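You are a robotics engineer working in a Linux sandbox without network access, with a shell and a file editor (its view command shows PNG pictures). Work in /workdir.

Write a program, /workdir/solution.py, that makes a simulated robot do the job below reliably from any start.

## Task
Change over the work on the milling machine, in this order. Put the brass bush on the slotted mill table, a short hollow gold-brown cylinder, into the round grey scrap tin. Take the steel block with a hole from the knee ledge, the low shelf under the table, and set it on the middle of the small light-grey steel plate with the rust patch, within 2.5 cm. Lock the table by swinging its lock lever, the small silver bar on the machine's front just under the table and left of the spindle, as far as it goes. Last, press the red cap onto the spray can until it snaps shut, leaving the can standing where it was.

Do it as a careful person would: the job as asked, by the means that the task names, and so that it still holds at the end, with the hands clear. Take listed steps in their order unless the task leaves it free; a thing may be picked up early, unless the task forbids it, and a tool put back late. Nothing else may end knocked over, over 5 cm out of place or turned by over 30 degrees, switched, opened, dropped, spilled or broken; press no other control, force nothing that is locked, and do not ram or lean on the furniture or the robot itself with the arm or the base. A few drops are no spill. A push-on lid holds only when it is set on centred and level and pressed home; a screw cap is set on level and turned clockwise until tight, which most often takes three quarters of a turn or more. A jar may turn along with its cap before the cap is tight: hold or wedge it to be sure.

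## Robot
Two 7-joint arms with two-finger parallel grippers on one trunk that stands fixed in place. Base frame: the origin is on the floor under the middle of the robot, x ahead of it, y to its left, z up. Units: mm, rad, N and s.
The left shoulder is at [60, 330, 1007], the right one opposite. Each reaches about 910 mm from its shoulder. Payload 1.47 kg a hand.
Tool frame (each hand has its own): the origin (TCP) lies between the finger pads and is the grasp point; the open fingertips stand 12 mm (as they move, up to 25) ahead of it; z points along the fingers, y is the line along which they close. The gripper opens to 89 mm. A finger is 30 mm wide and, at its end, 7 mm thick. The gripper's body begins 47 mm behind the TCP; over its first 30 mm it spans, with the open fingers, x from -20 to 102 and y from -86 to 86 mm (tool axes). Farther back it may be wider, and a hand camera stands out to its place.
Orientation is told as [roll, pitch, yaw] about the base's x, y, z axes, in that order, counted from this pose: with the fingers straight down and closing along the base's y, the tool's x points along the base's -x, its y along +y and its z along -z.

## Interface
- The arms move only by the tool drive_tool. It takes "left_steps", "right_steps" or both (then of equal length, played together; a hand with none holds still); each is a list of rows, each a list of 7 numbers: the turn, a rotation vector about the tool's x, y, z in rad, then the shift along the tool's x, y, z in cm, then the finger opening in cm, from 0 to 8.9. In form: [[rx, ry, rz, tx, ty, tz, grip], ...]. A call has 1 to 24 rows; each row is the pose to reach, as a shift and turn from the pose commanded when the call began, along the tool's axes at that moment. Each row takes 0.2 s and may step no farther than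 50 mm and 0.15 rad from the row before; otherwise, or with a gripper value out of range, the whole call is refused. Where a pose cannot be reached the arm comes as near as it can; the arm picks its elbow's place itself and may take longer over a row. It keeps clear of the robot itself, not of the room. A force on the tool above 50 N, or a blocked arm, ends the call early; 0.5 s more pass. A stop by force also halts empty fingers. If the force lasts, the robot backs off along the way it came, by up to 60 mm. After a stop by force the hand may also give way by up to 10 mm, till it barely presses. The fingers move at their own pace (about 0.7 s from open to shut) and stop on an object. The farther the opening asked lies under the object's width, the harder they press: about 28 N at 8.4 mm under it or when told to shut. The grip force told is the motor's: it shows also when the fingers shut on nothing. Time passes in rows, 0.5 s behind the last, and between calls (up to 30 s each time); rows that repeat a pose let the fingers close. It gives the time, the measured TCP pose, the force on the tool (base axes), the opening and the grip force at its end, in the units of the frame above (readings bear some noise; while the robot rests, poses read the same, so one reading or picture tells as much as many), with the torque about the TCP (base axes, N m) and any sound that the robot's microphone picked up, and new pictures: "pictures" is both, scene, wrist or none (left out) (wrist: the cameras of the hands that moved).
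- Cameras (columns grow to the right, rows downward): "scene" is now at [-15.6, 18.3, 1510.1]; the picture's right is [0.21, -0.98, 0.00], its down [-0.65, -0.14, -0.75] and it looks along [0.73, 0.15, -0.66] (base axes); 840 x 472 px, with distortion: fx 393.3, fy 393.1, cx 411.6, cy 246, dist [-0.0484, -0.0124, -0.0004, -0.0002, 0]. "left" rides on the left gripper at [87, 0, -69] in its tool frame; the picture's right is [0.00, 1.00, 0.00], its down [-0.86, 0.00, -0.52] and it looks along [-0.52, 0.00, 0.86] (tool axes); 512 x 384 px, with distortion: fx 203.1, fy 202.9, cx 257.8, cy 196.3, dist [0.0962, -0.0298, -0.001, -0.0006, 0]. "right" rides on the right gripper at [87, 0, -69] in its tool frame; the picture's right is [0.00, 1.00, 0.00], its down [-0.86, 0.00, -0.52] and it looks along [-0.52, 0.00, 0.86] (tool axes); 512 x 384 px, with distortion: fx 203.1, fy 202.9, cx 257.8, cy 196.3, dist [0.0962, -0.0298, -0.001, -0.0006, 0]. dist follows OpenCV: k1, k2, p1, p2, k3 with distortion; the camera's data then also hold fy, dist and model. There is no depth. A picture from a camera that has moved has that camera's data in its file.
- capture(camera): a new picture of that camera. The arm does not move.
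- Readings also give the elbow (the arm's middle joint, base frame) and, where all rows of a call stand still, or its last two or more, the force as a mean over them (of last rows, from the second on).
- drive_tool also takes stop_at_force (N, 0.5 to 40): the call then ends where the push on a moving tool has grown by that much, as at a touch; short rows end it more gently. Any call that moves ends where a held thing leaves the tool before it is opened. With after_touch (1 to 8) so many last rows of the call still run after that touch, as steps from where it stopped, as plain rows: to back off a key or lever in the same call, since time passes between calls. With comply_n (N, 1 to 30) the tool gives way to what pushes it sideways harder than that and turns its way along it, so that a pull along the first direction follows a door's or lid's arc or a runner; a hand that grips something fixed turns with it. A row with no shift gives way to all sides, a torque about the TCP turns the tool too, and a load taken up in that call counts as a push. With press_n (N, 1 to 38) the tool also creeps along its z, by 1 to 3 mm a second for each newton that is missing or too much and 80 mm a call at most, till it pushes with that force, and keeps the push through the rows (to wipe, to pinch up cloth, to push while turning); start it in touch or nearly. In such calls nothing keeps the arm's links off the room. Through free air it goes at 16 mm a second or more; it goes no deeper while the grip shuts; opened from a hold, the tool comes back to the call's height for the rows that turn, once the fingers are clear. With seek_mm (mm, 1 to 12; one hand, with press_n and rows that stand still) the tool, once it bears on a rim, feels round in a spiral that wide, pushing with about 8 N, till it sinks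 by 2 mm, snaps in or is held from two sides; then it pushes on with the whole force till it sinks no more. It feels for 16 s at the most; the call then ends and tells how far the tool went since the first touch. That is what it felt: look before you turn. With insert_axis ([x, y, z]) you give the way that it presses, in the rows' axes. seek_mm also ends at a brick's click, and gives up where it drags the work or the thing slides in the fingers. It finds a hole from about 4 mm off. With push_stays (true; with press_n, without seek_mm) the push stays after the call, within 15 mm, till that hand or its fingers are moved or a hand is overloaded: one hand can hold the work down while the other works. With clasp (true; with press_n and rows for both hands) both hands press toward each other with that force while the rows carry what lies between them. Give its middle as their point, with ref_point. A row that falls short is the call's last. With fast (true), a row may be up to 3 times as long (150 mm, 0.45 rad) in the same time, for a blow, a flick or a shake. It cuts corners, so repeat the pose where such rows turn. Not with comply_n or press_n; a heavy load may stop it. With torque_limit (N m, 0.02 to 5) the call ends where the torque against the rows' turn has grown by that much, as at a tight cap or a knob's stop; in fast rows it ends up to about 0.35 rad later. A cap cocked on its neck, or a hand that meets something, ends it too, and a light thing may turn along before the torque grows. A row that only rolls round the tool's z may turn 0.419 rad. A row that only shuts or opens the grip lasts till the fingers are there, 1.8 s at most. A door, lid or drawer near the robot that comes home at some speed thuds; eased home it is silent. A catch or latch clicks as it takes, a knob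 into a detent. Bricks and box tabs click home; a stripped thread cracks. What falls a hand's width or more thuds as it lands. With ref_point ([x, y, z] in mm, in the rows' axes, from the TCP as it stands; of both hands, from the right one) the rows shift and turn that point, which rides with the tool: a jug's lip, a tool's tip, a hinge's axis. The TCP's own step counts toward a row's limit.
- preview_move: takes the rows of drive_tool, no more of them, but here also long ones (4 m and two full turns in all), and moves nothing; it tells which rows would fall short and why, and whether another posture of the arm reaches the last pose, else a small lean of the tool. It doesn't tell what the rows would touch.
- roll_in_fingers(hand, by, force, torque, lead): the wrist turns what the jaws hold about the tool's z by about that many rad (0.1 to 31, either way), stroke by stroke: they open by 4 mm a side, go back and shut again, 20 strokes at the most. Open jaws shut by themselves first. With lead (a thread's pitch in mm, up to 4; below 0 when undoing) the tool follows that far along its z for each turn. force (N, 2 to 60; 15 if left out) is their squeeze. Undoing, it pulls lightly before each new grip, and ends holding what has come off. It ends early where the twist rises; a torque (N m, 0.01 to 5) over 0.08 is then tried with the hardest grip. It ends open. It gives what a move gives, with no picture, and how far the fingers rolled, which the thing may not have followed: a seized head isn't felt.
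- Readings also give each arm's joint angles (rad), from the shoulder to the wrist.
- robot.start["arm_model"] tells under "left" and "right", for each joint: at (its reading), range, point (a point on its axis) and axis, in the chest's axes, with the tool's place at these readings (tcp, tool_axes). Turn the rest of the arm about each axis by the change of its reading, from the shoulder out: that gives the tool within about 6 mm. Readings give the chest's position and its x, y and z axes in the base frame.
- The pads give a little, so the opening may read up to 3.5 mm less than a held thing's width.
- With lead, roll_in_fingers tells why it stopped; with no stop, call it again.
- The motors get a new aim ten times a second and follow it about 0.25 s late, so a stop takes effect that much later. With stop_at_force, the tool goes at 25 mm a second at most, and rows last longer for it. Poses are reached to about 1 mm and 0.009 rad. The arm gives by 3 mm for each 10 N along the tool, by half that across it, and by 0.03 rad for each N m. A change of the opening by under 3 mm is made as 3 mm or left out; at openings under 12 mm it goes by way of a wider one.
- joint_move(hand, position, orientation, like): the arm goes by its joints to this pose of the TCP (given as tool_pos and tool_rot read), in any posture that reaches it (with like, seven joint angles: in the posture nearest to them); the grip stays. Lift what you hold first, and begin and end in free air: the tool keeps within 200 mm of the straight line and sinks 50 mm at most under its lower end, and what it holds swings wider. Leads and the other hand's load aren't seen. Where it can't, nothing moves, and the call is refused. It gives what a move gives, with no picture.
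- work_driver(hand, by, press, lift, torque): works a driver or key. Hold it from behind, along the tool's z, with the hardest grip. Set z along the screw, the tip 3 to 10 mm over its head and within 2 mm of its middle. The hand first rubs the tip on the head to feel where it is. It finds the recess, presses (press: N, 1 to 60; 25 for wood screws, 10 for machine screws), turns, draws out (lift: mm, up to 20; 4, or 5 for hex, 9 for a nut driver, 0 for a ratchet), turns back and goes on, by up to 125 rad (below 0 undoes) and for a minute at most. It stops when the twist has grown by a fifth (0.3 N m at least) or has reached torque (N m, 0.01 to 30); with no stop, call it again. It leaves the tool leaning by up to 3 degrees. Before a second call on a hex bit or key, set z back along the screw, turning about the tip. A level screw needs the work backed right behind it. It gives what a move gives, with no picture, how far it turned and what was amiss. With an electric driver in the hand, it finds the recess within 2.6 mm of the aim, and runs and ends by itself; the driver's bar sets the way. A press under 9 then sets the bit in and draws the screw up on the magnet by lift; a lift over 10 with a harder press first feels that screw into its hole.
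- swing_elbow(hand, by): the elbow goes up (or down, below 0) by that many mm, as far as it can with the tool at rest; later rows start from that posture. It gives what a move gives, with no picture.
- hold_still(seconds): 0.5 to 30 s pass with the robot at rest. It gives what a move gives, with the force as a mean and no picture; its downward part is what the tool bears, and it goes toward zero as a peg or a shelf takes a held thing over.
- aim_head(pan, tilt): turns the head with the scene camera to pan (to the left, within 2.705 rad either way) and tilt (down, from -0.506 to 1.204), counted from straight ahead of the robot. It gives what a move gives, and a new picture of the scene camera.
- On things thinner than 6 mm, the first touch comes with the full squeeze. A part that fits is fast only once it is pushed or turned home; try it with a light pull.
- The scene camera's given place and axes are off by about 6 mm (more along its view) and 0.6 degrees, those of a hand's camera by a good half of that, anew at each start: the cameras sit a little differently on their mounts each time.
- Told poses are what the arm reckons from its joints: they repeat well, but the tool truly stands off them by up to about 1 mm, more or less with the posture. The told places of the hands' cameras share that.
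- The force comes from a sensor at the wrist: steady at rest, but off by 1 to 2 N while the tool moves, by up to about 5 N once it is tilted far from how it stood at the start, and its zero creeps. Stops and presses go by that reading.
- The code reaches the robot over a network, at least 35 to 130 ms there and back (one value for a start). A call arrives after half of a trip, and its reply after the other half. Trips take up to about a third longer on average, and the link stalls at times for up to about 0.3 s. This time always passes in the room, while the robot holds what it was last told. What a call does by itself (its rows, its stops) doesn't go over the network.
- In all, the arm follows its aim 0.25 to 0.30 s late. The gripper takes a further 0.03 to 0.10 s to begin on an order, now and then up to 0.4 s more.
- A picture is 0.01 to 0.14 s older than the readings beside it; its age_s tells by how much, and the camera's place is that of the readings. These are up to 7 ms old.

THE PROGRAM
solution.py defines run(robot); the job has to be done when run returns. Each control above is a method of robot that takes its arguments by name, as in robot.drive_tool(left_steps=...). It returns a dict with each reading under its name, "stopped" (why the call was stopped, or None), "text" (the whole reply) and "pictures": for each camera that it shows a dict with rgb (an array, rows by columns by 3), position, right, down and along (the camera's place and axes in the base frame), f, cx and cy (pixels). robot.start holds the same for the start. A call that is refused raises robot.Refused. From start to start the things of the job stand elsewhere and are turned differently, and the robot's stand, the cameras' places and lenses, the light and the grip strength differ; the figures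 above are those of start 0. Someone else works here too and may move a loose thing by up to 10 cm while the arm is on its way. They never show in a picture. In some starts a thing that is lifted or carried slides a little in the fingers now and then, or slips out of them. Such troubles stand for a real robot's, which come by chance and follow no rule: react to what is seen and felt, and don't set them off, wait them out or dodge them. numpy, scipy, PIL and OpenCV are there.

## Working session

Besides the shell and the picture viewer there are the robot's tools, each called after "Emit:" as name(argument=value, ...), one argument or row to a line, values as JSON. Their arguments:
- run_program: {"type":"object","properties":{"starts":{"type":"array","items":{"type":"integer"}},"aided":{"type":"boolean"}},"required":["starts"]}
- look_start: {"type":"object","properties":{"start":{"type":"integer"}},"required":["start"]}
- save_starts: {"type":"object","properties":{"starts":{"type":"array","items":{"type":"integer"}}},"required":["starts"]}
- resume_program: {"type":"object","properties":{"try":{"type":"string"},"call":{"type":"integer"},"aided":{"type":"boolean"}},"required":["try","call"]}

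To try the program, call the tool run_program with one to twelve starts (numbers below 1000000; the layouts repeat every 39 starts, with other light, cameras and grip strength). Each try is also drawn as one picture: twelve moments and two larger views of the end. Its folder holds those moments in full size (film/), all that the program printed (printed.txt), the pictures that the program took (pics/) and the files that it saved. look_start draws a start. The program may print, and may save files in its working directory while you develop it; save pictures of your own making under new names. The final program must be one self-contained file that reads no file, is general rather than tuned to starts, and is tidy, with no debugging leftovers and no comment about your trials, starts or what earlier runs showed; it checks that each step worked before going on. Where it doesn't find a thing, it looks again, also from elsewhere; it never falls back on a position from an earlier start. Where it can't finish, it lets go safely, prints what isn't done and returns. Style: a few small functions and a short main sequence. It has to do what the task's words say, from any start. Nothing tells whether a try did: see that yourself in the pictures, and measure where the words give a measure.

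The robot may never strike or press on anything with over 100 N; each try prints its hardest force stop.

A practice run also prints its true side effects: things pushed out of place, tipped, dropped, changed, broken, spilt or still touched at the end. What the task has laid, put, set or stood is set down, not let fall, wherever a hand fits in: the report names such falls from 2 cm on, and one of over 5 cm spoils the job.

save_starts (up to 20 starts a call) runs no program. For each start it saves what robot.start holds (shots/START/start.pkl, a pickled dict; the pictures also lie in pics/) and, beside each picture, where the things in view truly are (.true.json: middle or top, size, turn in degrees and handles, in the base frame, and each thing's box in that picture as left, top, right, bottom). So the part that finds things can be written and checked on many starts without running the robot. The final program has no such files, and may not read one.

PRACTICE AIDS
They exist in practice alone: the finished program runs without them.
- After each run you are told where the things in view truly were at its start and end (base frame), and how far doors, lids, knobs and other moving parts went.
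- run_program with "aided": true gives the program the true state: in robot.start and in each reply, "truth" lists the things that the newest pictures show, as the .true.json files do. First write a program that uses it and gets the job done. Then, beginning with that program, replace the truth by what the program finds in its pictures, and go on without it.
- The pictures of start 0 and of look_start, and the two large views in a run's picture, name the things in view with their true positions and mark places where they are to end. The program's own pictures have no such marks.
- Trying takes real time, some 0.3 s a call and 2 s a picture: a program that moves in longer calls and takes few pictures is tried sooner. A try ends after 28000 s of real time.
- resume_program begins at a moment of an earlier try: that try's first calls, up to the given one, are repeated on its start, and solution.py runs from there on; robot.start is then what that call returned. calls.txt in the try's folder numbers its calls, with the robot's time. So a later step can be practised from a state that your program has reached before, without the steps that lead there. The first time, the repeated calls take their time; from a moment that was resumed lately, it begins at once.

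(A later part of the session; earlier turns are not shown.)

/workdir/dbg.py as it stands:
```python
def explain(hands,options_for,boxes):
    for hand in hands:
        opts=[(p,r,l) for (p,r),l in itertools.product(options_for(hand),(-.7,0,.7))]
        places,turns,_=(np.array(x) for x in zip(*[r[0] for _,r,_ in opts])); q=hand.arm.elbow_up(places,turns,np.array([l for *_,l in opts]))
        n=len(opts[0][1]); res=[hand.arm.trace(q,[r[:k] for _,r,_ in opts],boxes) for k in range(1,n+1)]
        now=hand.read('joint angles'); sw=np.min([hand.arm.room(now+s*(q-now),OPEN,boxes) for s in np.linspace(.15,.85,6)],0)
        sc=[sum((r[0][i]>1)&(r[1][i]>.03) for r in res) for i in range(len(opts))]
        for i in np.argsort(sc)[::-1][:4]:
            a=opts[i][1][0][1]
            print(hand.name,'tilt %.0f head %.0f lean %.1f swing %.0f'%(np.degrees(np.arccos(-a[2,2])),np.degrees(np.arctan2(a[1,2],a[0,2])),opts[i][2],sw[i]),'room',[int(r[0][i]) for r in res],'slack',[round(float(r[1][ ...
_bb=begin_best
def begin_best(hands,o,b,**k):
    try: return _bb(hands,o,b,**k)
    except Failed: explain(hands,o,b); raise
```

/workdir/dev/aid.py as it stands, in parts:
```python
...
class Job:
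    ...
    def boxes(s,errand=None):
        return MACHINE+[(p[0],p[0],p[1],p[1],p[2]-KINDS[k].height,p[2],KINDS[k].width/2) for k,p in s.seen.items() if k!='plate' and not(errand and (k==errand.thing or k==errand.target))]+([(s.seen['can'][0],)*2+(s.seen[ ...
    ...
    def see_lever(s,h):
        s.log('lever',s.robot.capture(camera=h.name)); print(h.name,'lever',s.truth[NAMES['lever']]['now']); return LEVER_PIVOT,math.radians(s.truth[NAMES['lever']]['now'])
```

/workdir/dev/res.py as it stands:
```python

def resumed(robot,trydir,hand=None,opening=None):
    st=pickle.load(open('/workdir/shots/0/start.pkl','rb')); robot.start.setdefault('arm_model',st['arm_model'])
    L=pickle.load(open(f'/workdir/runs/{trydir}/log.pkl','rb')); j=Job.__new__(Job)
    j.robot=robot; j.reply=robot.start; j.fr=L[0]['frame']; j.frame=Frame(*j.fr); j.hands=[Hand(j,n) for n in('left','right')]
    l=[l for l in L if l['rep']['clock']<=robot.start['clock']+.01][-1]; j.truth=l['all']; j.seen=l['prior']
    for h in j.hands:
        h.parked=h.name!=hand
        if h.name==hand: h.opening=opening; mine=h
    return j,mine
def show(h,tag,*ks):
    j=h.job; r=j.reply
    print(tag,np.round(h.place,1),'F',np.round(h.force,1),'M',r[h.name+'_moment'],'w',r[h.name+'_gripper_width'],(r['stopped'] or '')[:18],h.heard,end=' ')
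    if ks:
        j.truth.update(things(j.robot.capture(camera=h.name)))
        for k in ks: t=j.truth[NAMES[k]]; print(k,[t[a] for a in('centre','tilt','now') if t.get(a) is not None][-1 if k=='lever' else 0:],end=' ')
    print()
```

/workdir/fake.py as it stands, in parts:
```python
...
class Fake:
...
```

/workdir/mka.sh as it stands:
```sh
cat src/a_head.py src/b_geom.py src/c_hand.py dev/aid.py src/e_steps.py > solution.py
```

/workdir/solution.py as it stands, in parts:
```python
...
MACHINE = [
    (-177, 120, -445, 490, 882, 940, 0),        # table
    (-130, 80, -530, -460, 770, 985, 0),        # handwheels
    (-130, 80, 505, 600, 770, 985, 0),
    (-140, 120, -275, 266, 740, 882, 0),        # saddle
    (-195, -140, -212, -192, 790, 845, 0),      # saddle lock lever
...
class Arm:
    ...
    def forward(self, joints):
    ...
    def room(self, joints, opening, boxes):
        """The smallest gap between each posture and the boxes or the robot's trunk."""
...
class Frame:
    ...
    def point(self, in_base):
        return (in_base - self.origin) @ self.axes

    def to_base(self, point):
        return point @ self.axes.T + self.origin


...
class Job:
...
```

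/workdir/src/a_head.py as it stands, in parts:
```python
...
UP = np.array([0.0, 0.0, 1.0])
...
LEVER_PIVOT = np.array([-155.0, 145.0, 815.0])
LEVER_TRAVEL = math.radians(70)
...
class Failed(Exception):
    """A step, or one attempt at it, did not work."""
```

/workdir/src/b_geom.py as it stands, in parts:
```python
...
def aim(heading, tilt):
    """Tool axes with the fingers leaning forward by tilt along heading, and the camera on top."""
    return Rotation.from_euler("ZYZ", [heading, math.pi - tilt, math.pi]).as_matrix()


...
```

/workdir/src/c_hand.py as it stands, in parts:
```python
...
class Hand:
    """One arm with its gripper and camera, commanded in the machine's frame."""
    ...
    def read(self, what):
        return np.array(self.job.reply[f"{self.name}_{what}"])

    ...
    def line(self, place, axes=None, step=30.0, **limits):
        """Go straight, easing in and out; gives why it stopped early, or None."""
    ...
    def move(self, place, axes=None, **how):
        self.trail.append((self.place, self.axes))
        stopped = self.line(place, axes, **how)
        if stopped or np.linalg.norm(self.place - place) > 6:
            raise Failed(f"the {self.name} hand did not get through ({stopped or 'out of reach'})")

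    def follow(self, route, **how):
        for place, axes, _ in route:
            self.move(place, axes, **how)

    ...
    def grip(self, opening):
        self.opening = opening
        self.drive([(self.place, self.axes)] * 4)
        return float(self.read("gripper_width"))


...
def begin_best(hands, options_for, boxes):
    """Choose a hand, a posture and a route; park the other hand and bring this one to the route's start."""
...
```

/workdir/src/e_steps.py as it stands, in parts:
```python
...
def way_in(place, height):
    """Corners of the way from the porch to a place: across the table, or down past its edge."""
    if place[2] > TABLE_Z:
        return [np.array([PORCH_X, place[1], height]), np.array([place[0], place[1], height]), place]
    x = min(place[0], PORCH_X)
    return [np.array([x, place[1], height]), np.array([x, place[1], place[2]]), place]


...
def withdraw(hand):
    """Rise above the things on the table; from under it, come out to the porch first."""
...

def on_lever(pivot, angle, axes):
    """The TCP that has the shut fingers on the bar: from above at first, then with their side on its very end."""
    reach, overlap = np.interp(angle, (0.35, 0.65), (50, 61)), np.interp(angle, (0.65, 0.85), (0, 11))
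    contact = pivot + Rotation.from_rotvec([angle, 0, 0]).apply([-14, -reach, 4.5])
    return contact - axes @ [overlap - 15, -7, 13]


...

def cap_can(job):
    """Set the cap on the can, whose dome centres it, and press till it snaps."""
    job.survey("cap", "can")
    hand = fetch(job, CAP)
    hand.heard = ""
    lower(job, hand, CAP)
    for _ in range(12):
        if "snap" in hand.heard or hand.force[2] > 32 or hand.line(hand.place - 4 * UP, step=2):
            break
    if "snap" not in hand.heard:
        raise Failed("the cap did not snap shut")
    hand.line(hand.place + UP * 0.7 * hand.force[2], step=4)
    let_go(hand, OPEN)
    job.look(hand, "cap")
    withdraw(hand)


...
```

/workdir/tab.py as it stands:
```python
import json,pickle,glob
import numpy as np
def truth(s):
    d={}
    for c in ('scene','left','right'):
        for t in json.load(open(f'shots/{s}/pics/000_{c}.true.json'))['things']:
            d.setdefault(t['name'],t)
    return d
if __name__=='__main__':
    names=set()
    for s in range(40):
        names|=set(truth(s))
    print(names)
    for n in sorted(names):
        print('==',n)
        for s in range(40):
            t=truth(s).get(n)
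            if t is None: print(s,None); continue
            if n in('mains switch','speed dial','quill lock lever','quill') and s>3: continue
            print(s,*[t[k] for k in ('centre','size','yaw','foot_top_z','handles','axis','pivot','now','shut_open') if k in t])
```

Emit:
resume_program(
  try="010_start20",
  call=70,
  aided=true,
)

```text
start 20: the program ran to its end; ended at 142 s after 40 calls; force stops 0; side effects: none; picture: runs/013_start20/film.png
truly, at the start (base frame, mm): blind bush middle [643.0, -298.0, 978.0], turned -135.0 degrees; scrap tin middle [825.0, -264.0, 970.0], turned -48.0 degrees; half-chamfered steel block middle [465.0, -231.0, 746.0], turned -121.0 degrees; steel plate middle [643.0, -298.0, 948.0], turned -135.0 degrees; table lock lever middle [520.0, -286.0, 815.0], turned to 0.0 degrees (shut 0.0, open 70.0); penetrating oil can middle [298.0, -620.0, 1021.0], turned -94.0 degrees; mains switch middle [377.0, -412.0, 1422.0], turned to 90.0 degrees (shut 0.0, open 90.0); quill middle [534.0, -491.0, 1292.0], slid to -0.0 (shut 0.0, open 60.0); spindle middle [534.0, -491.0, 1168.0], turned to 0.0 degrees (shut 0.0, open 360.0); lid middle [336.0, -520.0, 963.0], turned -135.0 degrees
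truly, at the end (base frame, mm): blind bush middle [824.0, -264.0, 974.0], turned -133.0 degrees; scrap tin middle [824.0, -264.0, 970.0], turned -48.0 degrees; half-chamfered steel block middle [643.0, -298.0, 974.0], turned -136.0 degrees; steel plate middle [643.0, -298.0, 948.0], turned -135.0 degrees; table lock lever middle [525.0, -282.0, 806.0], turned to 70.0 degrees (shut 0.0, open 70.0); penetrating oil can middle [298.0, -620.0, 1021.0], turned -94.0 degrees; orange air gun trigger middle [341.0, -389.0, 738.0], turned to -0.0 degrees (shut 0.0, open 14.0); air blow gun middle [354.0, -356.0, 739.0], turned -139.0 degrees; cross feed handwheel middle [306.0, -268.0, 645.0], turned to 0.0 degrees (shut 0.0, open 360.0); saddle middle [524.0, -488.0, 806.0], slid to 0.0 (shut -20.0, open 40.0); mill table middle [533.0, -456.0, 911.0], slid to 0.0 (shut -60.0, open 60.0); saddle lock lever middle [277.0, -520.0, 805.0], turned to 0.0 degrees (shut 0.0, open 70.0); lid middle [336.0, -520.0, 963.0], turned -135.0 degrees; flat file middle [252.0, -783.0, 947.0], turned -139.0 degrees
truly, parts that move: table lock lever turns from 0 (shut) to 70 (open) degrees: 0 at the start, 0 to 70 on the way, 70 at the end; mains switch turns from 0 (shut) to 90 (open) degrees: 90 at the start, 90 to 90 on the way, 90 at the end; quill slides from 0 (shut) to 60 (open) mm: -0 at the start, -0 to -0 on the way, -0 at the end; spindle turns from 0 (shut) to 360 (open) degrees: 0 at the start, 0 to 0 on the way, 0 at the end; orange air gun trigger turns from 0 (shut) to 14 (open) degrees: -0 at the start, -0 to -0 on the way, -0 at the end; cross feed handwheel turns from 0 (shut) to 360 (open) degrees: 0 at the start, 0 to 0 on the way, 0 at the end; mill table slides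 from -60 (shut) to 60 (open) mm: 0 at the start, 0 to 0 on the way, 0 at the end; saddle slides from -20 (shut) to 40 (open) mm: 0 at the start, 0 to 0 on the way, 0 at the end
0.00 [-178.8   90.6  837.5] F [0.5 0.2 0.1] M [-0.01, -0.01, -0.04] w 0.0   lever [0.5] 
0.15 [-177.8   90.3  834.7] F [ 0.2 -0.4  3.9] M [-0.03, -0.04, -0.01] w 0.0   lever [2.8] 
0.30 [-178.2   91.   823.2] F [ 2.9 -0.9  4. ] M [-0.08, -0.05, -0.05] w 0.0   lever [14.8] 
0.45 [-178.8   92.5  814.1] F [1.8 1.  4.7] M [-0.08, -0.08, -0.09] w 0.0   lever [24.6] 
0.60 [-181.4   89.3  798.1] F [0.3 0.  0.2] M [0.04, -0.01, -0.02] w 0.0   lever [34.9] 
0.75 [-180.9   91.   793.7] F [-3.4 -0.7  4.6] M [0.0, -0.06, -0.07] w 0.0   lever [39.3] 
0.90 [-180.7   96.   785.4] F [-5.3 -4.2 13.3] M [0.01, -0.14, -0.09] w 0.0   lever [49.3] 
0.94 [-180.8   99.3  782.1] F [-4.2 -6.4 18.9] M [-0.09, -0.23, -0.08] w 0.0   lever [54.3] 
0.98 [-181.2  101.7  778.3] F [ -3.7 -10.1  21.6] M [-0.11, -0.27, -0.08] w 0.0   lever [57.9] 
1.02 [-185.5  115.7  752.4] F [-1.7 -2.   4.7] M [0.56, 0.21, 0.04] w 0.0   lever [70.0] 
1.06 [-186.   115.3  752.7] F [ -0.5   4.5 -16.1] M [0.91, 0.71, 0.13] w 0.0   lever [70.0] 
1.10 [-180.1  106.7  784.6] F [-1.1  0.4 -2.3] M [-0.21, -0.16, -0.01] w 0.0   lever [70.0] 
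1.14 [-180.2  110.8  772.4] F [-0.2  0.5  0.2] M [0.03, 0.0, -0.03] w 0.0   lever [70.0] 
1.18 [-182.3  110.8  769.5] F [ 0.4 -3.5  2.8] M [0.02, -0.01, -0.05] w 0.0   lever [70.0] 
1.22 [-182.4  110.9  769.4] F [-0.1 -8.6  5.1] M [0.01, 0.0, -0.12] w 0.0   lever [70.0] 
1.26 [-182.4  111.1  769.5] F [ -1.5 -15.5   8.8] M [-0.09, -0.01, -0.21] w 0.0   lever [70.0] 
1.30 [-182.5  111.1  769.4] F [ -2.6 -25.   12.2] M [-0.18, 0.01, -0.33] w 0.0   lever [70.0] 
1.34 [-182.9  111.5  769.4] F [-1.3 -0.9  0.3] M [-0.05, -0.04, -0.03] w 0.0 stopped in row 1 (  lever [70.0] 
back [-181.8   99.1  778.5] F [-0.   0.1 -0.2] M [-0.02, -0.01, -0.02] w 0.0   lever [70.0]
```

```bash
cd /workdir; python - <<'E'
e=open('src/e_steps.py').read()
i=e.index('def on_lever'); j=e.index('def cap_can')
e=e[:i]+'''def lever_strokes(pivot, axes):
    """TCP places for two strokes of the shut fingers: down on the bar while it goes lightly, then,
    for leverage where it gets stiff, with their side against its very end."""
    def stroke(angles, reach, finger):
        return [pivot + Rotation.from_rotvec([angle, 0, 0]).apply([-14, -reach, 4.5]) - axes @ finger
                for angle in angles]
    return (stroke(np.linspace(-0.2, 0.88, 7), 50, [-15, -7, 13]),
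            stroke([0.5, 0.7, *np.arange(0.82, LEVER_TRAVEL + 0.25, 0.03)], 61, [-3, -7, 13]))


def lever_routes(pivot):
    for heading, tilt in itertools.product((0, -0.3, 0.3), (74, 66)):
        axes = aim(heading, math.radians(tilt))
        light, stiff = lever_strokes(pivot, axes)
        places = way_in(light[0] - [75, 0, 0], 1060) + light[::3] + stiff[:16:5]
        yield 10 * abs(heading) + (74 - tilt) / 4, [(place, axes, 0) for place in places]


def lock_table(job):
    """Swing the lever round till it gives no more, and see that it stands at its stop."""
    hand, route = begin_best(job.hands, lambda hand: lever_routes(LEVER_PIVOT), job.boxes())
    hand.grip(0)
    hand.follow(route[1:3])
    axes = route[0][1]
    light, stiff = lever_strokes(job.see_lever(hand)[0], axes)
    hand.move(light[0], axes, stop_at_force=8)
    free = hand.force
    for place in light[1:] + stiff[:1] + stiff:
        before = hand.place
        stopped = hand.line(place, axes)
        push = np.linalg.norm(hand.force - free)
        if stopped or push > 40 or (push > 28 and np.linalg.norm(hand.place - before) < 0.3):
            break
    hand.line(hand.place + (hand.force - free) / 2, axes)
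    hand.line(stiff[1], axes)
    hand.move(route[2][0], axes)
    if job.see_lever(hand)[1] < LEVER_TRAVEL - 0.07:
        raise Failed("the lever is short of its stop")
    withdraw(hand)


'''+e[j:]
open('src/e_steps.py','w').write(e)
E
cat > dev/x1.py <<'E'
def run(robot):
    j,h=resumed(robot,'010_start20','left',0); axes=h.axes; pivot=LEVER_PIVOT
    light,stiff=lever_strokes(pivot,axes)
    h.move(light[0], axes, stop_at_force=8); free=h.force
    for k,place in enumerate(light[1:]+stiff[:1]+stiff):
        before=h.place; st=h.line(place, axes); push=np.linalg.norm(h.force-free)
        if k>4: show(h,'%.1f %.1f'%(push,np.linalg.norm(h.place-before)),'lever')
        if st or push > 40 or (push > 28 and np.linalg.norm(h.place - before) < 0.3): break
    h.line(h.place+(h.force-free)/2, axes);show(h,'back'); h.line(stiff[1],axes); show(h,'back','lever'); h.line(h.place-[70,0,0])
E
sed -i "s/,'M',r\[h.name+'_moment'\],'w',r\[h.name+'_gripper_width'\]//" dev/res.py
cat src/a_head.py src/b_geom.py src/c_hand.py dev/aid.py src/e_steps.py dev/res.py dev/x1.py > solution.py
```

```text
(no output)
```

Emit:
resume_program(
  try="010_start20",
  call=70,
  aided=true,
)

```text
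start 20: the program ran to its end; ended at 152 s after 52 calls; force stops 0; side effects: none; picture: runs/014_start20/film.png
truly, at the start (base frame, mm): blind bush middle [643.0, -298.0, 978.0], turned -135.0 degrees; scrap tin middle [825.0, -264.0, 970.0], turned -48.0 degrees; half-chamfered steel block middle [465.0, -231.0, 746.0], turned -121.0 degrees; steel plate middle [643.0, -298.0, 948.0], turned -135.0 degrees; table lock lever middle [520.0, -286.0, 815.0], turned to 0.0 degrees (shut 0.0, open 70.0); penetrating oil can middle [298.0, -620.0, 1021.0], turned -94.0 degrees; mains switch middle [377.0, -412.0, 1422.0], turned to 90.0 degrees (shut 0.0, open 90.0); quill middle [534.0, -491.0, 1292.0], slid to -0.0 (shut 0.0, open 60.0); spindle middle [534.0, -491.0, 1168.0], turned to 0.0 degrees (shut 0.0, open 360.0); lid middle [336.0, -520.0, 963.0], turned -135.0 degrees
truly, at the end (base frame, mm): blind bush middle [824.0, -264.0, 974.0], turned -133.0 degrees; scrap tin middle [824.0, -264.0, 970.0], turned -48.0 degrees; half-chamfered steel block middle [643.0, -298.0, 974.0], turned -136.0 degrees; steel plate middle [643.0, -298.0, 948.0], turned -135.0 degrees; table lock lever middle [525.0, -282.0, 806.0], turned to 70.0 degrees (shut 0.0, open 70.0); penetrating oil can middle [298.0, -620.0, 1021.0], turned -94.0 degrees; orange air gun trigger middle [341.0, -389.0, 738.0], turned to -0.0 degrees (shut 0.0, open 14.0); air blow gun middle [354.0, -356.0, 739.0], turned -139.0 degrees; cross feed handwheel middle [306.0, -268.0, 645.0], turned to 0.0 degrees (shut 0.0, open 360.0); saddle middle [524.0, -488.0, 806.0], slid to 0.0 (shut -20.0, open 40.0); mill table middle [533.0, -456.0, 911.0], slid to 0.0 (shut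 -60.0, open 60.0); saddle lock lever middle [277.0, -520.0, 805.0], turned to 0.0 degrees (shut 0.0, open 70.0); lid middle [336.0, -520.0, 963.0], turned -135.0 degrees; flat file middle [252.0, -783.0, 947.0], turned -139.0 degrees
truly, parts that move: table lock lever turns from 0 (shut) to 70 (open) degrees: 0 at the start, 0 to 70 on the way, 70 at the end; mains switch turns from 0 (shut) to 90 (open) degrees: 90 at the start, 90 to 90 on the way, 90 at the end; quill slides from 0 (shut) to 60 (open) mm: -0 at the start, -0 to -0 on the way, -0 at the end; spindle turns from 0 (shut) to 360 (open) degrees: 0 at the start, 0 to 0 on the way, 0 at the end; orange air gun trigger turns from 0 (shut) to 14 (open) degrees: -0 at the start, -0 to -0 on the way, -0 at the end; cross feed handwheel turns from 0 (shut) to 360 (open) degrees: 0 at the start, 0 to 0 on the way, 0 at the end; mill table slides from -60 (shut) to 60 (open) mm: 0 at the start, 0 to 0 on the way, 0 at the end; saddle slides from -20 (shut) to 40 (open) mm: 0 at the start, 0 to 0 on the way, 0 at the end
7.0 4.6 [-180.   102.6  799. ] F [-1.3 -3.7  5.8]   lever [44.3] 
0.3 14.5 [-182.6   91.2  790.4] F [-0.   0.4  0. ]   lever [45.0] 
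0.6 7.2 [-182.5   86.   795.3] F [ 0.5  0.2 -0.2]   lever [45.0] 
0.9 11.1 [-182.    92.7  786.5] F [-0.4 -0.5  0.7]   lever [45.6] 
9.6 0.6 [-182.3   93.1  786.1] F [-1.9 -3.3  8.8]   lever [46.0] 
15.4 3.8 [-182.4   95.6  783.3] F [-6.9 -4.7 13. ]   lever [49.9] 
19.8 3.5 [-182.4   98.   780.8] F [-8.6 -5.9 16.8]   lever [53.4] 
24.8 2.6 [-182.4   99.9  779. ] F [-11.8  -7.4  20.5]   lever [56.0] 
27.6 2.5 [-182.2  101.2  776.9] F [-12.4  -7.1  23.7]   lever [58.1] 
30.2 1.3 [-182.2  101.9  775.9] F [-13.6  -9.   25.5]   lever [59.3] 
29.3 3.0 [-182.2  102.9  773.1] F [-10.3 -11.3  25. ]   lever [61.5] 
30.2 1.4 [-182.2  103.9  772.1] F [ -9.5 -13.4  25.4]   lever [63.0] 
11.4 23.0 [-184.6  115.   752.1] F [-6.4 -7.8  5.1]   lever [70.0] 
11.6 0.2 [-184.6  115.2  752.1] F [ 3.1 -4.9 -9.9]   lever [70.0] 
24.7 0.5 [-184.9  114.9  752.4] F [ 10.2  -3.5 -22.1]   lever [70.0] 
8.5 59.6 [-173.3  114.2  810.9] F [2.1 1.  8.3]   lever [70.0] 
8.2 53.0 [-184.5  111.1  759.2] F [ 0.7 -2.5  7.8]   lever [70.0] 
6.6 1.9 [-185.7  111.5  757.8] F [ 0.5 -6.3 -1.3]   lever [70.0] 
14.0 1.3 [-185.8  111.6  759.1] F [ -3.3 -11.9  -6.3]   lever [70.0] 
23.4 0.7 [-185.9  111.8  759.8] F [ -6.2 -19.5 -10.9]   lever [70.0] 
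0.6 0.2 [-186.   112.   759.7] F [ 0.4 -0.4  0.1] stopped in row 1 (  lever [70.0] 
back [-186.5  111.6  760.1] F [-0.7 -1.7 -0.2]   
back [-181.4   92.8  786.3] F [ 0.1  0.4 -0.2]   lever [70.0]
```

```bash
cd /workdir; python - <<'E'
e=open('src/e_steps.py').read()
i=e.index('def lever_strokes'); j=e.index('def cap_can')
e=e[:i]+'''def lever_strokes(pivot, axes):
    """TCP places for two strokes of the shut fingers: down on the bar while it goes lightly, then,
    for leverage where it gets stiff, with their side against its very end."""
    def stroke(angles, reach, finger):
        return [pivot + Rotation.from_rotvec([angle, 0, 0]).apply([-14, -reach, 4.5]) - axes @ finger
                for angle in angles]
    return stroke(np.linspace(-0.2, 0.88, 7), 50, [-15, -7, 13]), stroke((0.8, LEVER_TRAVEL), 61, [-1, -9, 13])


def lever_routes(pivot):
    for heading, tilt in itertools.product((0, -0.3, 0.3), (74, 66)):
        axes = aim(heading, math.radians(tilt))
        light, stiff = lever_strokes(pivot, axes)
        places = way_in(light[0] - [75, 0, 0], 1060) + light[::3] + stiff
        yield 10 * abs(heading) + (74 - tilt) / 4, [(place, axes, 0) for place in places]


def push_home(hand, way, firm, most):
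    """Push harder bit by bit, straight along way, till a firm push gains no more ground; then ease off."""
    free = hand.force
    for _ in range(45):
        before, push = hand.place, free - hand.force
        stopped = hand.line(before + 0.55 * ((push @ way + 6) * way - push))
        push = free - hand.force
        if stopped or push @ way > most or (push @ way > firm and (hand.place - before) @ way < 0.2):
            break
    hand.line(hand.place - 0.6 * push)


def lock_table(job):
    """Swing the lever round till it gives no more, and see that it stands at its stop."""
    hand, route = begin_best(job.hands, lambda hand: lever_routes(LEVER_PIVOT), job.boxes())
    hand.grip(0)
    hand.follow(route[1:3])
    axes = route[0][1]
    light, stiff = lever_strokes(job.see_lever(hand)[0], axes)
    hand.move(light[0], axes, stop_at_force=8)
    beside = stiff[0] - [0, 12, 0]
    for place in [*light[1:], beside + 14 * UP, beside]:
        hand.line(place, axes)
    push_home(hand, np.array([0, 0.92, -0.39]), firm=33, most=43)
    hand.line(beside, axes)
    hand.move(route[2][0], axes)
    if job.see_lever(hand)[1] < LEVER_TRAVEL - 0.07:
        raise Failed("the lever is short of its stop")
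    withdraw(hand)


'''+e[j:]
open('src/e_steps.py','w').write(e)
E
cat > dev/x1.py <<'E'
def run(robot):
    j,hand=resumed(robot,'010_start20','left',0); axes=hand.axes; pivot=LEVER_PIVOT
    light,stiff=lever_strokes(pivot,axes)
    hand.move(light[0], axes, stop_at_force=8)
    beside = stiff[0] - [0, 12, 0]
    for place in [*light[1:], beside + 14 * UP, beside]:
        hand.line(place, axes)
    l=hand.line
    def l2(*a,**k): s=l(*a,**k); show(hand,'','lever'); return s
    hand.line=l2
    push_home(hand, np.array([0, 0.92, -0.39]), firm=33, most=43)
    hand.line(beside, axes); hand.line(hand.place-[70,0,0])
E
cat src/a_head.py src/b_geom.py src/c_hand.py dev/aid.py src/e_steps.py dev/res.py dev/x1.py > solution.py
```

```text
(no output)
```

Emit:
resume_program(
  try="010_start20",
  call=70,
  aided=true,
)

```text
start 20: the program ran to its end; ended at 154 s after 59 calls; force stops 0; side effects: none; picture: runs/015_start20/film.png
truly, at the start (base frame, mm): blind bush middle [643.0, -298.0, 978.0], turned -135.0 degrees; scrap tin middle [825.0, -264.0, 970.0], turned -48.0 degrees; half-chamfered steel block middle [465.0, -231.0, 746.0], turned -121.0 degrees; steel plate middle [643.0, -298.0, 948.0], turned -135.0 degrees; table lock lever middle [520.0, -286.0, 815.0], turned to 0.0 degrees (shut 0.0, open 70.0); penetrating oil can middle [298.0, -620.0, 1021.0], turned -94.0 degrees; mains switch middle [377.0, -412.0, 1422.0], turned to 90.0 degrees (shut 0.0, open 90.0); quill middle [534.0, -491.0, 1292.0], slid to -0.0 (shut 0.0, open 60.0); spindle middle [534.0, -491.0, 1168.0], turned to 0.0 degrees (shut 0.0, open 360.0); lid middle [336.0, -520.0, 963.0], turned -135.0 degrees
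truly, at the end (base frame, mm): blind bush middle [824.0, -264.0, 974.0], turned -133.0 degrees; scrap tin middle [824.0, -264.0, 970.0], turned -48.0 degrees; half-chamfered steel block middle [643.0, -298.0, 974.0], turned -136.0 degrees; steel plate middle [643.0, -298.0, 948.0], turned -135.0 degrees; table lock lever middle [525.0, -282.0, 806.0], turned to 70.0 degrees (shut 0.0, open 70.0); penetrating oil can middle [298.0, -620.0, 1021.0], turned -94.0 degrees; orange air gun trigger middle [341.0, -389.0, 738.0], turned to -0.0 degrees (shut 0.0, open 14.0); air blow gun middle [354.0, -356.0, 739.0], turned -139.0 degrees; cross feed handwheel middle [306.0, -268.0, 645.0], turned to 0.0 degrees (shut 0.0, open 360.0); saddle middle [524.0, -488.0, 806.0], slid to 0.0 (shut -20.0, open 40.0); mill table middle [533.0, -456.0, 911.0], slid to 0.0 (shut -60.0, open 60.0); saddle lock lever middle [277.0, -520.0, 805.0], turned to 0.0 degrees (shut 0.0, open 70.0); lid middle [336.0, -520.0, 963.0], turned -135.0 degrees; flat file middle [252.0, -783.0, 947.0], turned -139.0 degrees
truly, parts that move: table lock lever turns from 0 (shut) to 70 (open) degrees: 0 at the start, 0 to 70 on the way, 70 at the end; mains switch turns from 0 (shut) to 90 (open) degrees: 90 at the start, 90 to 90 on the way, 90 at the end; quill slides from 0 (shut) to 60 (open) mm: -0 at the start, -0 to -0 on the way, -0 at the end; spindle turns from 0 (shut) to 360 (open) degrees: 0 at the start, 0 to 0 on the way, 0 at the end; orange air gun trigger turns from 0 (shut) to 14 (open) degrees: -0 at the start, -0 to -0 on the way, -0 at the end; cross feed handwheel turns from 0 (shut) to 360 (open) degrees: 0 at the start, 0 to 0 on the way, 0 at the end; mill table slides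 from -60 (shut) to 60 (open) mm: 0 at the start, 0 to 0 on the way, 0 at the end; saddle slides from -20 (shut) to 40 (open) mm: 0 at the start, 0 to 0 on the way, 0 at the end
 [-183.6   85.7  777.4] F [ 0.4 -0.1  0.3]   lever [45.2] 
 [-184.1   88.7  776.3] F [ 0.5  0.2 -0.2]   lever [45.2] 
 [-183.1   89.1  775.7] F [-0.3 -2.5  1. ]   lever [45.2] 
 [-183.2   89.2  775.6] F [ 0.5 -5.9  1.8]   lever [45.3] 
 [-183.4   90.   774.6] F [ 0.6 -8.1  3.1]   lever [46.0] 
 [-183.5   90.9  773.7] F [-0.1 -9.5  3.2]   lever [47.2] 
 [-183.7   92.1  772.5] F [  0.3 -11.2   3.7]   lever [48.7] 
 [-183.8   93.4  771.4] F [  1.1 -12.7   3.6]   lever [50.1] 
 [-183.8   94.8  769.7] F [  0.9 -13.9   4.4]   lever [52.0] 
 [-184.1   96.2  768.6] F [ -1.3 -15.6   5. ]   lever [53.6] 
 [-184.3   97.7  767.2] F [  0.6 -17.    5.5]   lever [55.3] 
 [-184.3   98.9  766.1] F [  1.3 -18.5   5.9]   lever [56.6] 
 [-184.6  100.7  764.7] F [ -2.1 -18.7   8. ]   lever [58.5] 
 [-185.5  102.8  762.7] F [  2.3 -20.4   6.2]   lever [60.5] 
 [-185.6  103.6  762.3] F [ -2.5 -21.4   9. ]   lever [61.3] 
 [-185.9  105.3  761.2] F [  1.3 -23.3   8.2]   lever [63.1] 
 [-186.2  108.2  759.1] F [  0.6 -23.4   7.8]   lever [65.9] 
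 [-186.3  109.1  758.8] F [ -2.8 -24.4  11.6]   lever [66.9] 
 [-186.5  110.6  758.1] F [  3.4 -27.4  10.2]   lever [68.2] 
 [-186.5  111.5  757.8] F [ -2.1 -28.1  13.2]   lever [69.5] 
 [-186.6  112.   757.6] F [  2.9 -30.6  13.4]   lever [70.0] 
 [-186.6  112.1  757.6] F [ -1.3 -34.1  14.7]   lever [70.0] 
 [-186.5  112.3  757.2] F [  1.8 -12.8   6.3]   lever [70.0] 
 [-182.7   95.2  774.1] F [ 0.3  0.1 -0.4]   lever [70.0] 
 [-252.9   94.4  773.4] F [0.1 0.1 0. ]   lever [70.0]
```

```bash
cd /workdir; python - <<'E'
e=open('src/e_steps.py').read()
e=e.replace("before + 0.55 * ((push @ way + 6) * way - push)","before + 3.3 * way - 0.3 * (push - (push @ way) * way)")
open('src/e_steps.py','w').write(e)
E
sh mka.sh; cat > t5.py <<'E'
exec(open('solution.py').read())
from fake import Fake
def seg(a,b,c,d):
    s=np.linspace(0,1,40)[:,None]; return np.linalg.norm((a+s*(b-a))[:,None]-(c+s*(d-c))[None],axis=2).min()
T=np.array([[-230,140,764],[-60,370,1000],[-120,-160,985],[-140,-325,1000],[60,-320,1000],[-140,-325,1100],[60,-190,1100]],float)
for q2,q4,q6,hd in [(-.9,2.15,1.85,1.1),(-.25,1.5,1.8,1.1),(-.25,1.9,1.5,1.1),(0,1.7,1.3,1.1),(0,1.7,1.3,1.4),(.2,1.5,1.2,1.3),(-.4,1.9,1.7,1.3)]:
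  print(q2,q4,q6,hd)
  for s in (0,1,14,19,7,20):
    j=Job(Fake(s)); cam=j.frame.point(j.robot.start['pictures']['scene']['position']); out=[]
    for h in j.hands:
        sg=1 if h.name=='left' else -1; q=np.array([[(sg*hd+j.frame.yaw)*h.arm.axes[0,2],q2,0,q4,0,q6,0]]); tcp,_,P,_=h.arm.forward(q); P=P[0]
        ch=[h.arm.shoulder*[1,1,0]+[0,0,1007],P[3],P[5],tcp[0]]
        out+=[j.frame.to_base(tcp[0]).round(),int(h.arm.room(q,89,MACHINE)[0]),[int(min(seg(cam,t,a,b) for a,b in zip(ch,ch[1:]))) for t in T] if sg<0 else int(min(seg(cam,t,a,b) for t in T for a,b in zip(ch,ch[1:])))]
    print('  ',s,*out)
E
python t5.py
```

```text
-0.9 2.15 1.85 1.1
   0 [ 146.  499. 1168.] 35 193 [ 146. -499. 1168.] 35 [267, 321, 260, 230, 261, 243, 289]
   1 [ 146.  499. 1169.] 35 194 [ 146. -499. 1169.] 35 [263, 316, 256, 227, 258, 240, 285]
   14 [ 146.  499. 1168.] 35 192 [ 146. -499. 1168.] 35 [259, 311, 252, 223, 253, 236, 280]
   19 [ 146.  499. 1168.] 35 172 [ 146. -499. 1168.] 35 [264, 313, 253, 223, 255, 236, 282]
   7 [ 241.  389. 1168.] 132 395 [ 1.000e+00 -5.110e+02  1.169e+03] 104 [56, 174, 46, 5, 47, 25, 95]
   20 [ 241.  389. 1168.] 132 401 [ 1.000e+00 -5.110e+02  1.168e+03] 72 [36, 155, 23, 21, 24, 3, 73]
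-0.25 1.5 1.8 1.1
   0 [ 231.  666. 1247.] 207 231 [ 231. -666. 1247.] 197 [364, 393, 312, 264, 296, 269, 330]
   1 [ 231.  666. 1247.] 207 233 [ 231. -666. 1247.] 197 [359, 387, 309, 261, 292, 267, 327]
   14 [ 231.  666. 1247.] 207 232 [ 231. -666. 1247.] 197 [356, 383, 306, 258, 289, 264, 323]
   19 [ 231.  666. 1247.] 207 208 [ 231. -666. 1247.] 178 [366, 387, 316, 266, 295, 270, 331]
   7 [ 419.  447. 1247.] 216 408 [ -57. -689. 1247.] 0 [215, 266, 95, 26, 65, 40, 116]
   20 [ 419.  447. 1247.] 216 415 [ -57. -689. 1247.] -20 [208, 252, 80, 8, 41, 15, 95]
-0.25 1.9 1.5 1.1
   0 [ 242.  686. 1107.] 207 231 [ 241. -687. 1107.] 100 [364, 393, 312, 264, 296, 269, 330]
   1 [ 241.  686. 1107.] 207 233 [ 241. -686. 1107.] 100 [359, 387, 309, 261, 292, 267, 327]
   14 [ 241.  686. 1107.] 207 232 [ 241. -687. 1107.] 100 [356, 383, 306, 258, 289, 264, 323]
   19 [ 242.  686. 1107.] 207 208 [ 241. -686. 1107.] 100 [366, 387, 316, 266, 295, 270, 331]
   7 [ 440.  454. 1107.] 216 408 [ -64. -710. 1107.] 100 [215, 266, 95, 26, 65, 41, 116]
   20 [ 440.  454. 1107.] 216 415 [ -64. -710. 1107.] 100 [208, 252, 80, 8, 41, 18, 95]
0 1.7 1.3 1.1
   0 [ 292.  786. 1099.] 281 265 [ 292. -787. 1099.] 91 [429, 457, 363, 303, 338, 306, 379]
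   1 [ 292.  786. 1099.] 281 268 [ 292. -786. 1099.] 92 [425, 452, 360, 300, 335, 304, 375]
   14 [ 292.  787. 1099.] 281 268 [ 292. -787. 1099.] 92 [422, 449, 357, 298, 332, 302, 372]
   19 [ 292.  786. 1099.] 245 239 [ 292. -786. 1099.] 91 [433, 452, 370, 306, 341, 311, 382]
   7 [ 547.  489. 1099.] 263 434 [ -98. -817. 1099.] 91 [270, 337, 148, 69, 107, 74, 163]
   20 [ 547.  489. 1099.] 263 441 [ -98. -817. 1099.] 91 [261, 323, 130, 47, 85, 52, 143]
0 1.7 1.3 1.4
   0 [ 147.  835. 1099.] 280 278 [ 147. -835. 1099.] 91 [434, 459, 372, 313, 349, 318, 388]
   1 [ 147.  835. 1099.] 280 280 [ 147. -835. 1099.] 92 [429, 454, 369, 310, 346, 316, 385]
   14 [ 147.  835. 1099.] 280 280 [ 147. -835. 1099.] 92 [426, 450, 366, 308, 343, 313, 381]
   19 [ 147.  835. 1099.] 281 251 [ 147. -835. 1099.] 91 [437, 453, 378, 316, 351, 322, 391]
   7 [ 478.  625. 1099.] 273 447 [-235. -748. 1099.] 91 [272, 337, 155, 78, 116, 85, 172]
   20 [ 479.  625. 1099.] 273 454 [-235. -749. 1099.] 91 [261, 322, 136, 55, 95, 62, 151]
0.2 1.5 1.2 1.3
   0 [ 219.  900. 1095.] 338 308 [ 218. -901. 1095.] 87 [470, 518, 404, 338, 386, 350, 433]
   1 [ 218.  900. 1095.] 338 310 [ 218. -901. 1095.] 87 [467, 512, 401, 336, 383, 347, 430]
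   14 [ 218.  901. 1095.] 338 309 [ 218. -901. 1095.] 87 [464, 509, 399, 333, 379, 345, 427]
   19 [ 219.  901. 1095.] 338 277 [ 218. -900. 1095.] 87 [479, 512, 410, 339, 387, 352, 437]
   7 [ 575.  622. 1095.] 318 477 [-231. -845. 1095.] 87 [284, 395, 187, 108, 157, 121, 220]
   20 [ 576.  622. 1095.] 318 482 [-231. -846. 1095.] 87 [271, 380, 166, 83, 135, 97, 199]
-0.4 1.9 1.7 1.3
   0 [ 149.  650. 1148.] 163 206 [ 149. -650. 1148.] 141 [323, 357, 277, 233, 266, 242, 299]
   1 [ 149.  650. 1148.] 163 207 [ 149. -650. 1148.] 141 [319, 352, 274, 230, 262, 239, 295]
   14 [ 149.  650. 1148.] 163 206 [ 149. -650. 1148.] 141 [316, 348, 270, 227, 258, 235, 291]
   19 [ 149.  650. 1148.] 163 184 [ 149. -650. 1148.] 141 [325, 352, 279, 232, 263, 240, 297]
   7 [ 349.  493. 1148.] 182 388 [-103. -619. 1148.] 113 [172, 227, 53, 6, 53, 34, 97]
   20 [ 349.  493. 1148.] 182 393 [-103. -619. 1148.] 81 [166, 213, 36, 19, 32, 10, 77]
```

```bash
cd /workdir; cat > t4.py <<'E'
exec(open('t3.py').read().split("for s in map")[0])
_s=Hand.swing
def s2(h,P):
    q=h.read('joint angles'); print()
    for p in P:
        Q=np.linspace(q,p,9); tcp=h.job.frame.to_base(h.arm.forward(Q)[0]); line=np.linspace(tcp[0],tcp[-1],9)
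        print(h.name,np.round(p,2),tcp[-1].round(),'dev %.0f sink %.0f'%(np.linalg.norm(tcp-line,axis=1).max(),min(tcp[0,2],tcp[-1,2])-tcp[:,2].min()),'trunk',h.arm.room(Q,89,[(9e3,)*6+(0,)]).min().round()); q=p
    _s(h,P)
Hand.swing=s2
run(Fake(20))
E
python t4.py 2>&1 | head -32; sed -n 1,12p runs/010_start20/calls.txt;  sed -n 30,42p runs/010_start7/calls.txt
```

```text
[2:177,132,132]left [ 0.28 -0.48  0.02  1.77  0.    1.83 -1.11] [ 347.  239. 1216.] dev 26 sink 0 trunk 178.0
left [-0.31 -0.9   0.    2.15  0.    1.85  0.  ] [ 241.  389. 1168.] dev 20 sink 0 trunk 132.0
[4:40,38,72]right [-0.91 -0.73  0.27  1.43 -0.5   2.21  2.25] [ 118. -446. 1383.] dev 15 sink 0 trunk 78.0
right [-1.53 -0.89  0.23  1.64 -0.43  2.11  1.22] [  36. -446. 1347.] dev 6 sink 0 trunk 50.0
right [-2.14 -1.06  0.18  1.86 -0.36  2.01  0.19] [ -26. -403. 1304.] dev 6 sink 0 trunk 59.0
right [-1.89 -0.9   0.    2.15  0.    1.85  0.  ] [ 1.000e+00 -5.110e+02  1.168e+03] dev 16 sink 0 trunk 109.0
[5:72,32,113]right [-1.15 -0.9   0.    2.15  0.    1.85  0.  ] [ 138. -503. 1168.] dev 13 sink 0 trunk 32.0
right [-0.41 -0.9   0.    2.15  0.    1.85  0.  ] [ 234. -406. 1168.] dev 13 sink 0 trunk 33.0
right [ 0.32 -0.9   0.    2.15  0.    1.85  0.  ] [ 240. -270. 1168.] dev 13 sink 0 trunk 132.0
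right [ 0.31 -0.65  0.03  2.22 -0.09  1.31  0.21] [ 391. -233. 1135.] dev 4 sink 0 trunk 132.0
right [ 0.3  -0.41  0.07  2.28 -0.19  0.77  0.42] [ 503. -182. 1088.] dev 6 sink 0 trunk 211.0
bush right tilt 30; [6:58,22,72]right [ 0.44  0.46  0.04  1.16 -0.04  1.03 -0.26] [ 692.  -14. 1125.] dev 14 sink 0 trunk 255.0
right [ 0.56 -0.31 -0.04  1.52 -0.06  1.44 -0.03] [ 449. -127. 1312.] dev 28 sink 0 trunk 225.0
right [ 0.67 -1.08 -0.11  1.88 -0.09  1.85  0.19] [ 207. -289. 1299.] dev 26 sink 0 trunk 214.0
right [-0.18 -1.02 -0.08  1.97 -0.06  1.85  0.13] [ 216. -397. 1258.] dev 10 sink 0 trunk 186.0
right [-1.03 -0.96 -0.04  2.06 -0.03  1.85  0.06] [ 138. -495. 1214.] dev 13 sink 0 trunk 29.0
right [-1.89 -0.9   0.    2.15  0.    1.85  0.  ] [ 1.000e+00 -5.110e+02  1.168e+03] dev 14 sink 0 trunk 23.0
[2:132,131,131]left [ 0.31 -0.37  0.04  2.03 -0.6   1.13  0.73] [ 520.  277. 1174.] dev 62 sink 0 trunk 132.0
left [ 0.93  0.17  0.09  1.91 -1.21  0.42  1.45] [ 433. -212. 1055.] dev 90 sink 0 trunk 159.0
block left tilt 55; [2:82,48,124]left [ 0.69  0.61  0.33  1.53 -0.45 -0.07  0.22] [ 486. -334. 1064.] dev 23 sink 0 trunk 206.0
left [ 0.83  0.33  0.13  2.12 -0.2  -0.6   0.09] [ 420. -246. 1060.] dev 16 sink 2 trunk 176.0
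left left [3:142,132,132]left [ 0.44 -0.11  0.1   2.12 -0.15  0.25  0.07] [ 576.   21. 1127.] dev 32 sink 0 trunk 176.0
left [ 0.06 -0.5   0.05  2.14 -0.07  1.05  0.04] [ 488.  295. 1158.] dev 33 sink 0 trunk 212.0
left [-0.31 -0.9   0.    2.15  0.    1.85  0.  ] [ 241.  389. 1168.] dev 30 sink 0 trunk 132.0
[3:72,32,80]right [-1.15 -0.9   0.    2.15  0.    1.85  0.  ] [ 138. -503. 1168.] dev 13 sink 0 trunk 32.0
right [-0.41 -0.9   0.    2.15  0.    1.85  0.  ] [ 234. -406. 1168.] dev 13 sink 0 trunk 33.0
right [-0.24 -1.01  0.38  2.39 -0.55  1.62  1.42] [ 266. -420. 1177.] dev 17 sink 11 trunk 123.0
cap right tilt 50; [3:42,32,72]right [-0.88 -0.9   0.    2.15  0.    1.85  0.  ] [ 181. -477. 1168.] dev 62 sink 3 trunk 56.0
right [-1.38 -0.9   0.    2.15  0.    1.85  0.  ] [  95. -517. 1168.] dev 6 sink 0 trunk 32.0
right [-1.89 -0.9   0.    2.15  0.    1.85  0.  ] [ 1.000e+00 -5.110e+02  1.168e+03] dev 6 sink 0 trunk 38.0
All done.
1 2.2 s joint_move
2 4.4 s joint_move
3 6.2 s joint_move
4 8.2 s joint_move
5 10.2 s joint_move
6 11.6 s joint_move
7 12.8 s aim_head
8 17.1 s joint_move
9 18.7 s joint_move
10 20.4 s joint_move
11 21.9 s joint_move
12 23.4 s joint_move
30 46.3 s drive_tool
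31 48.3 s drive_tool
32 48.4 s capture
33 48.5 s capture
34 49.6 s drive_tool
35 50.8 s joint_move
36 52.4 s joint_move
37 53.3 s drive_tool
38 55.0 s joint_move
39 56.7 s joint_move
40 58.5 s joint_move
41 60.1 s joint_move
42 61.2 s aim_head
```

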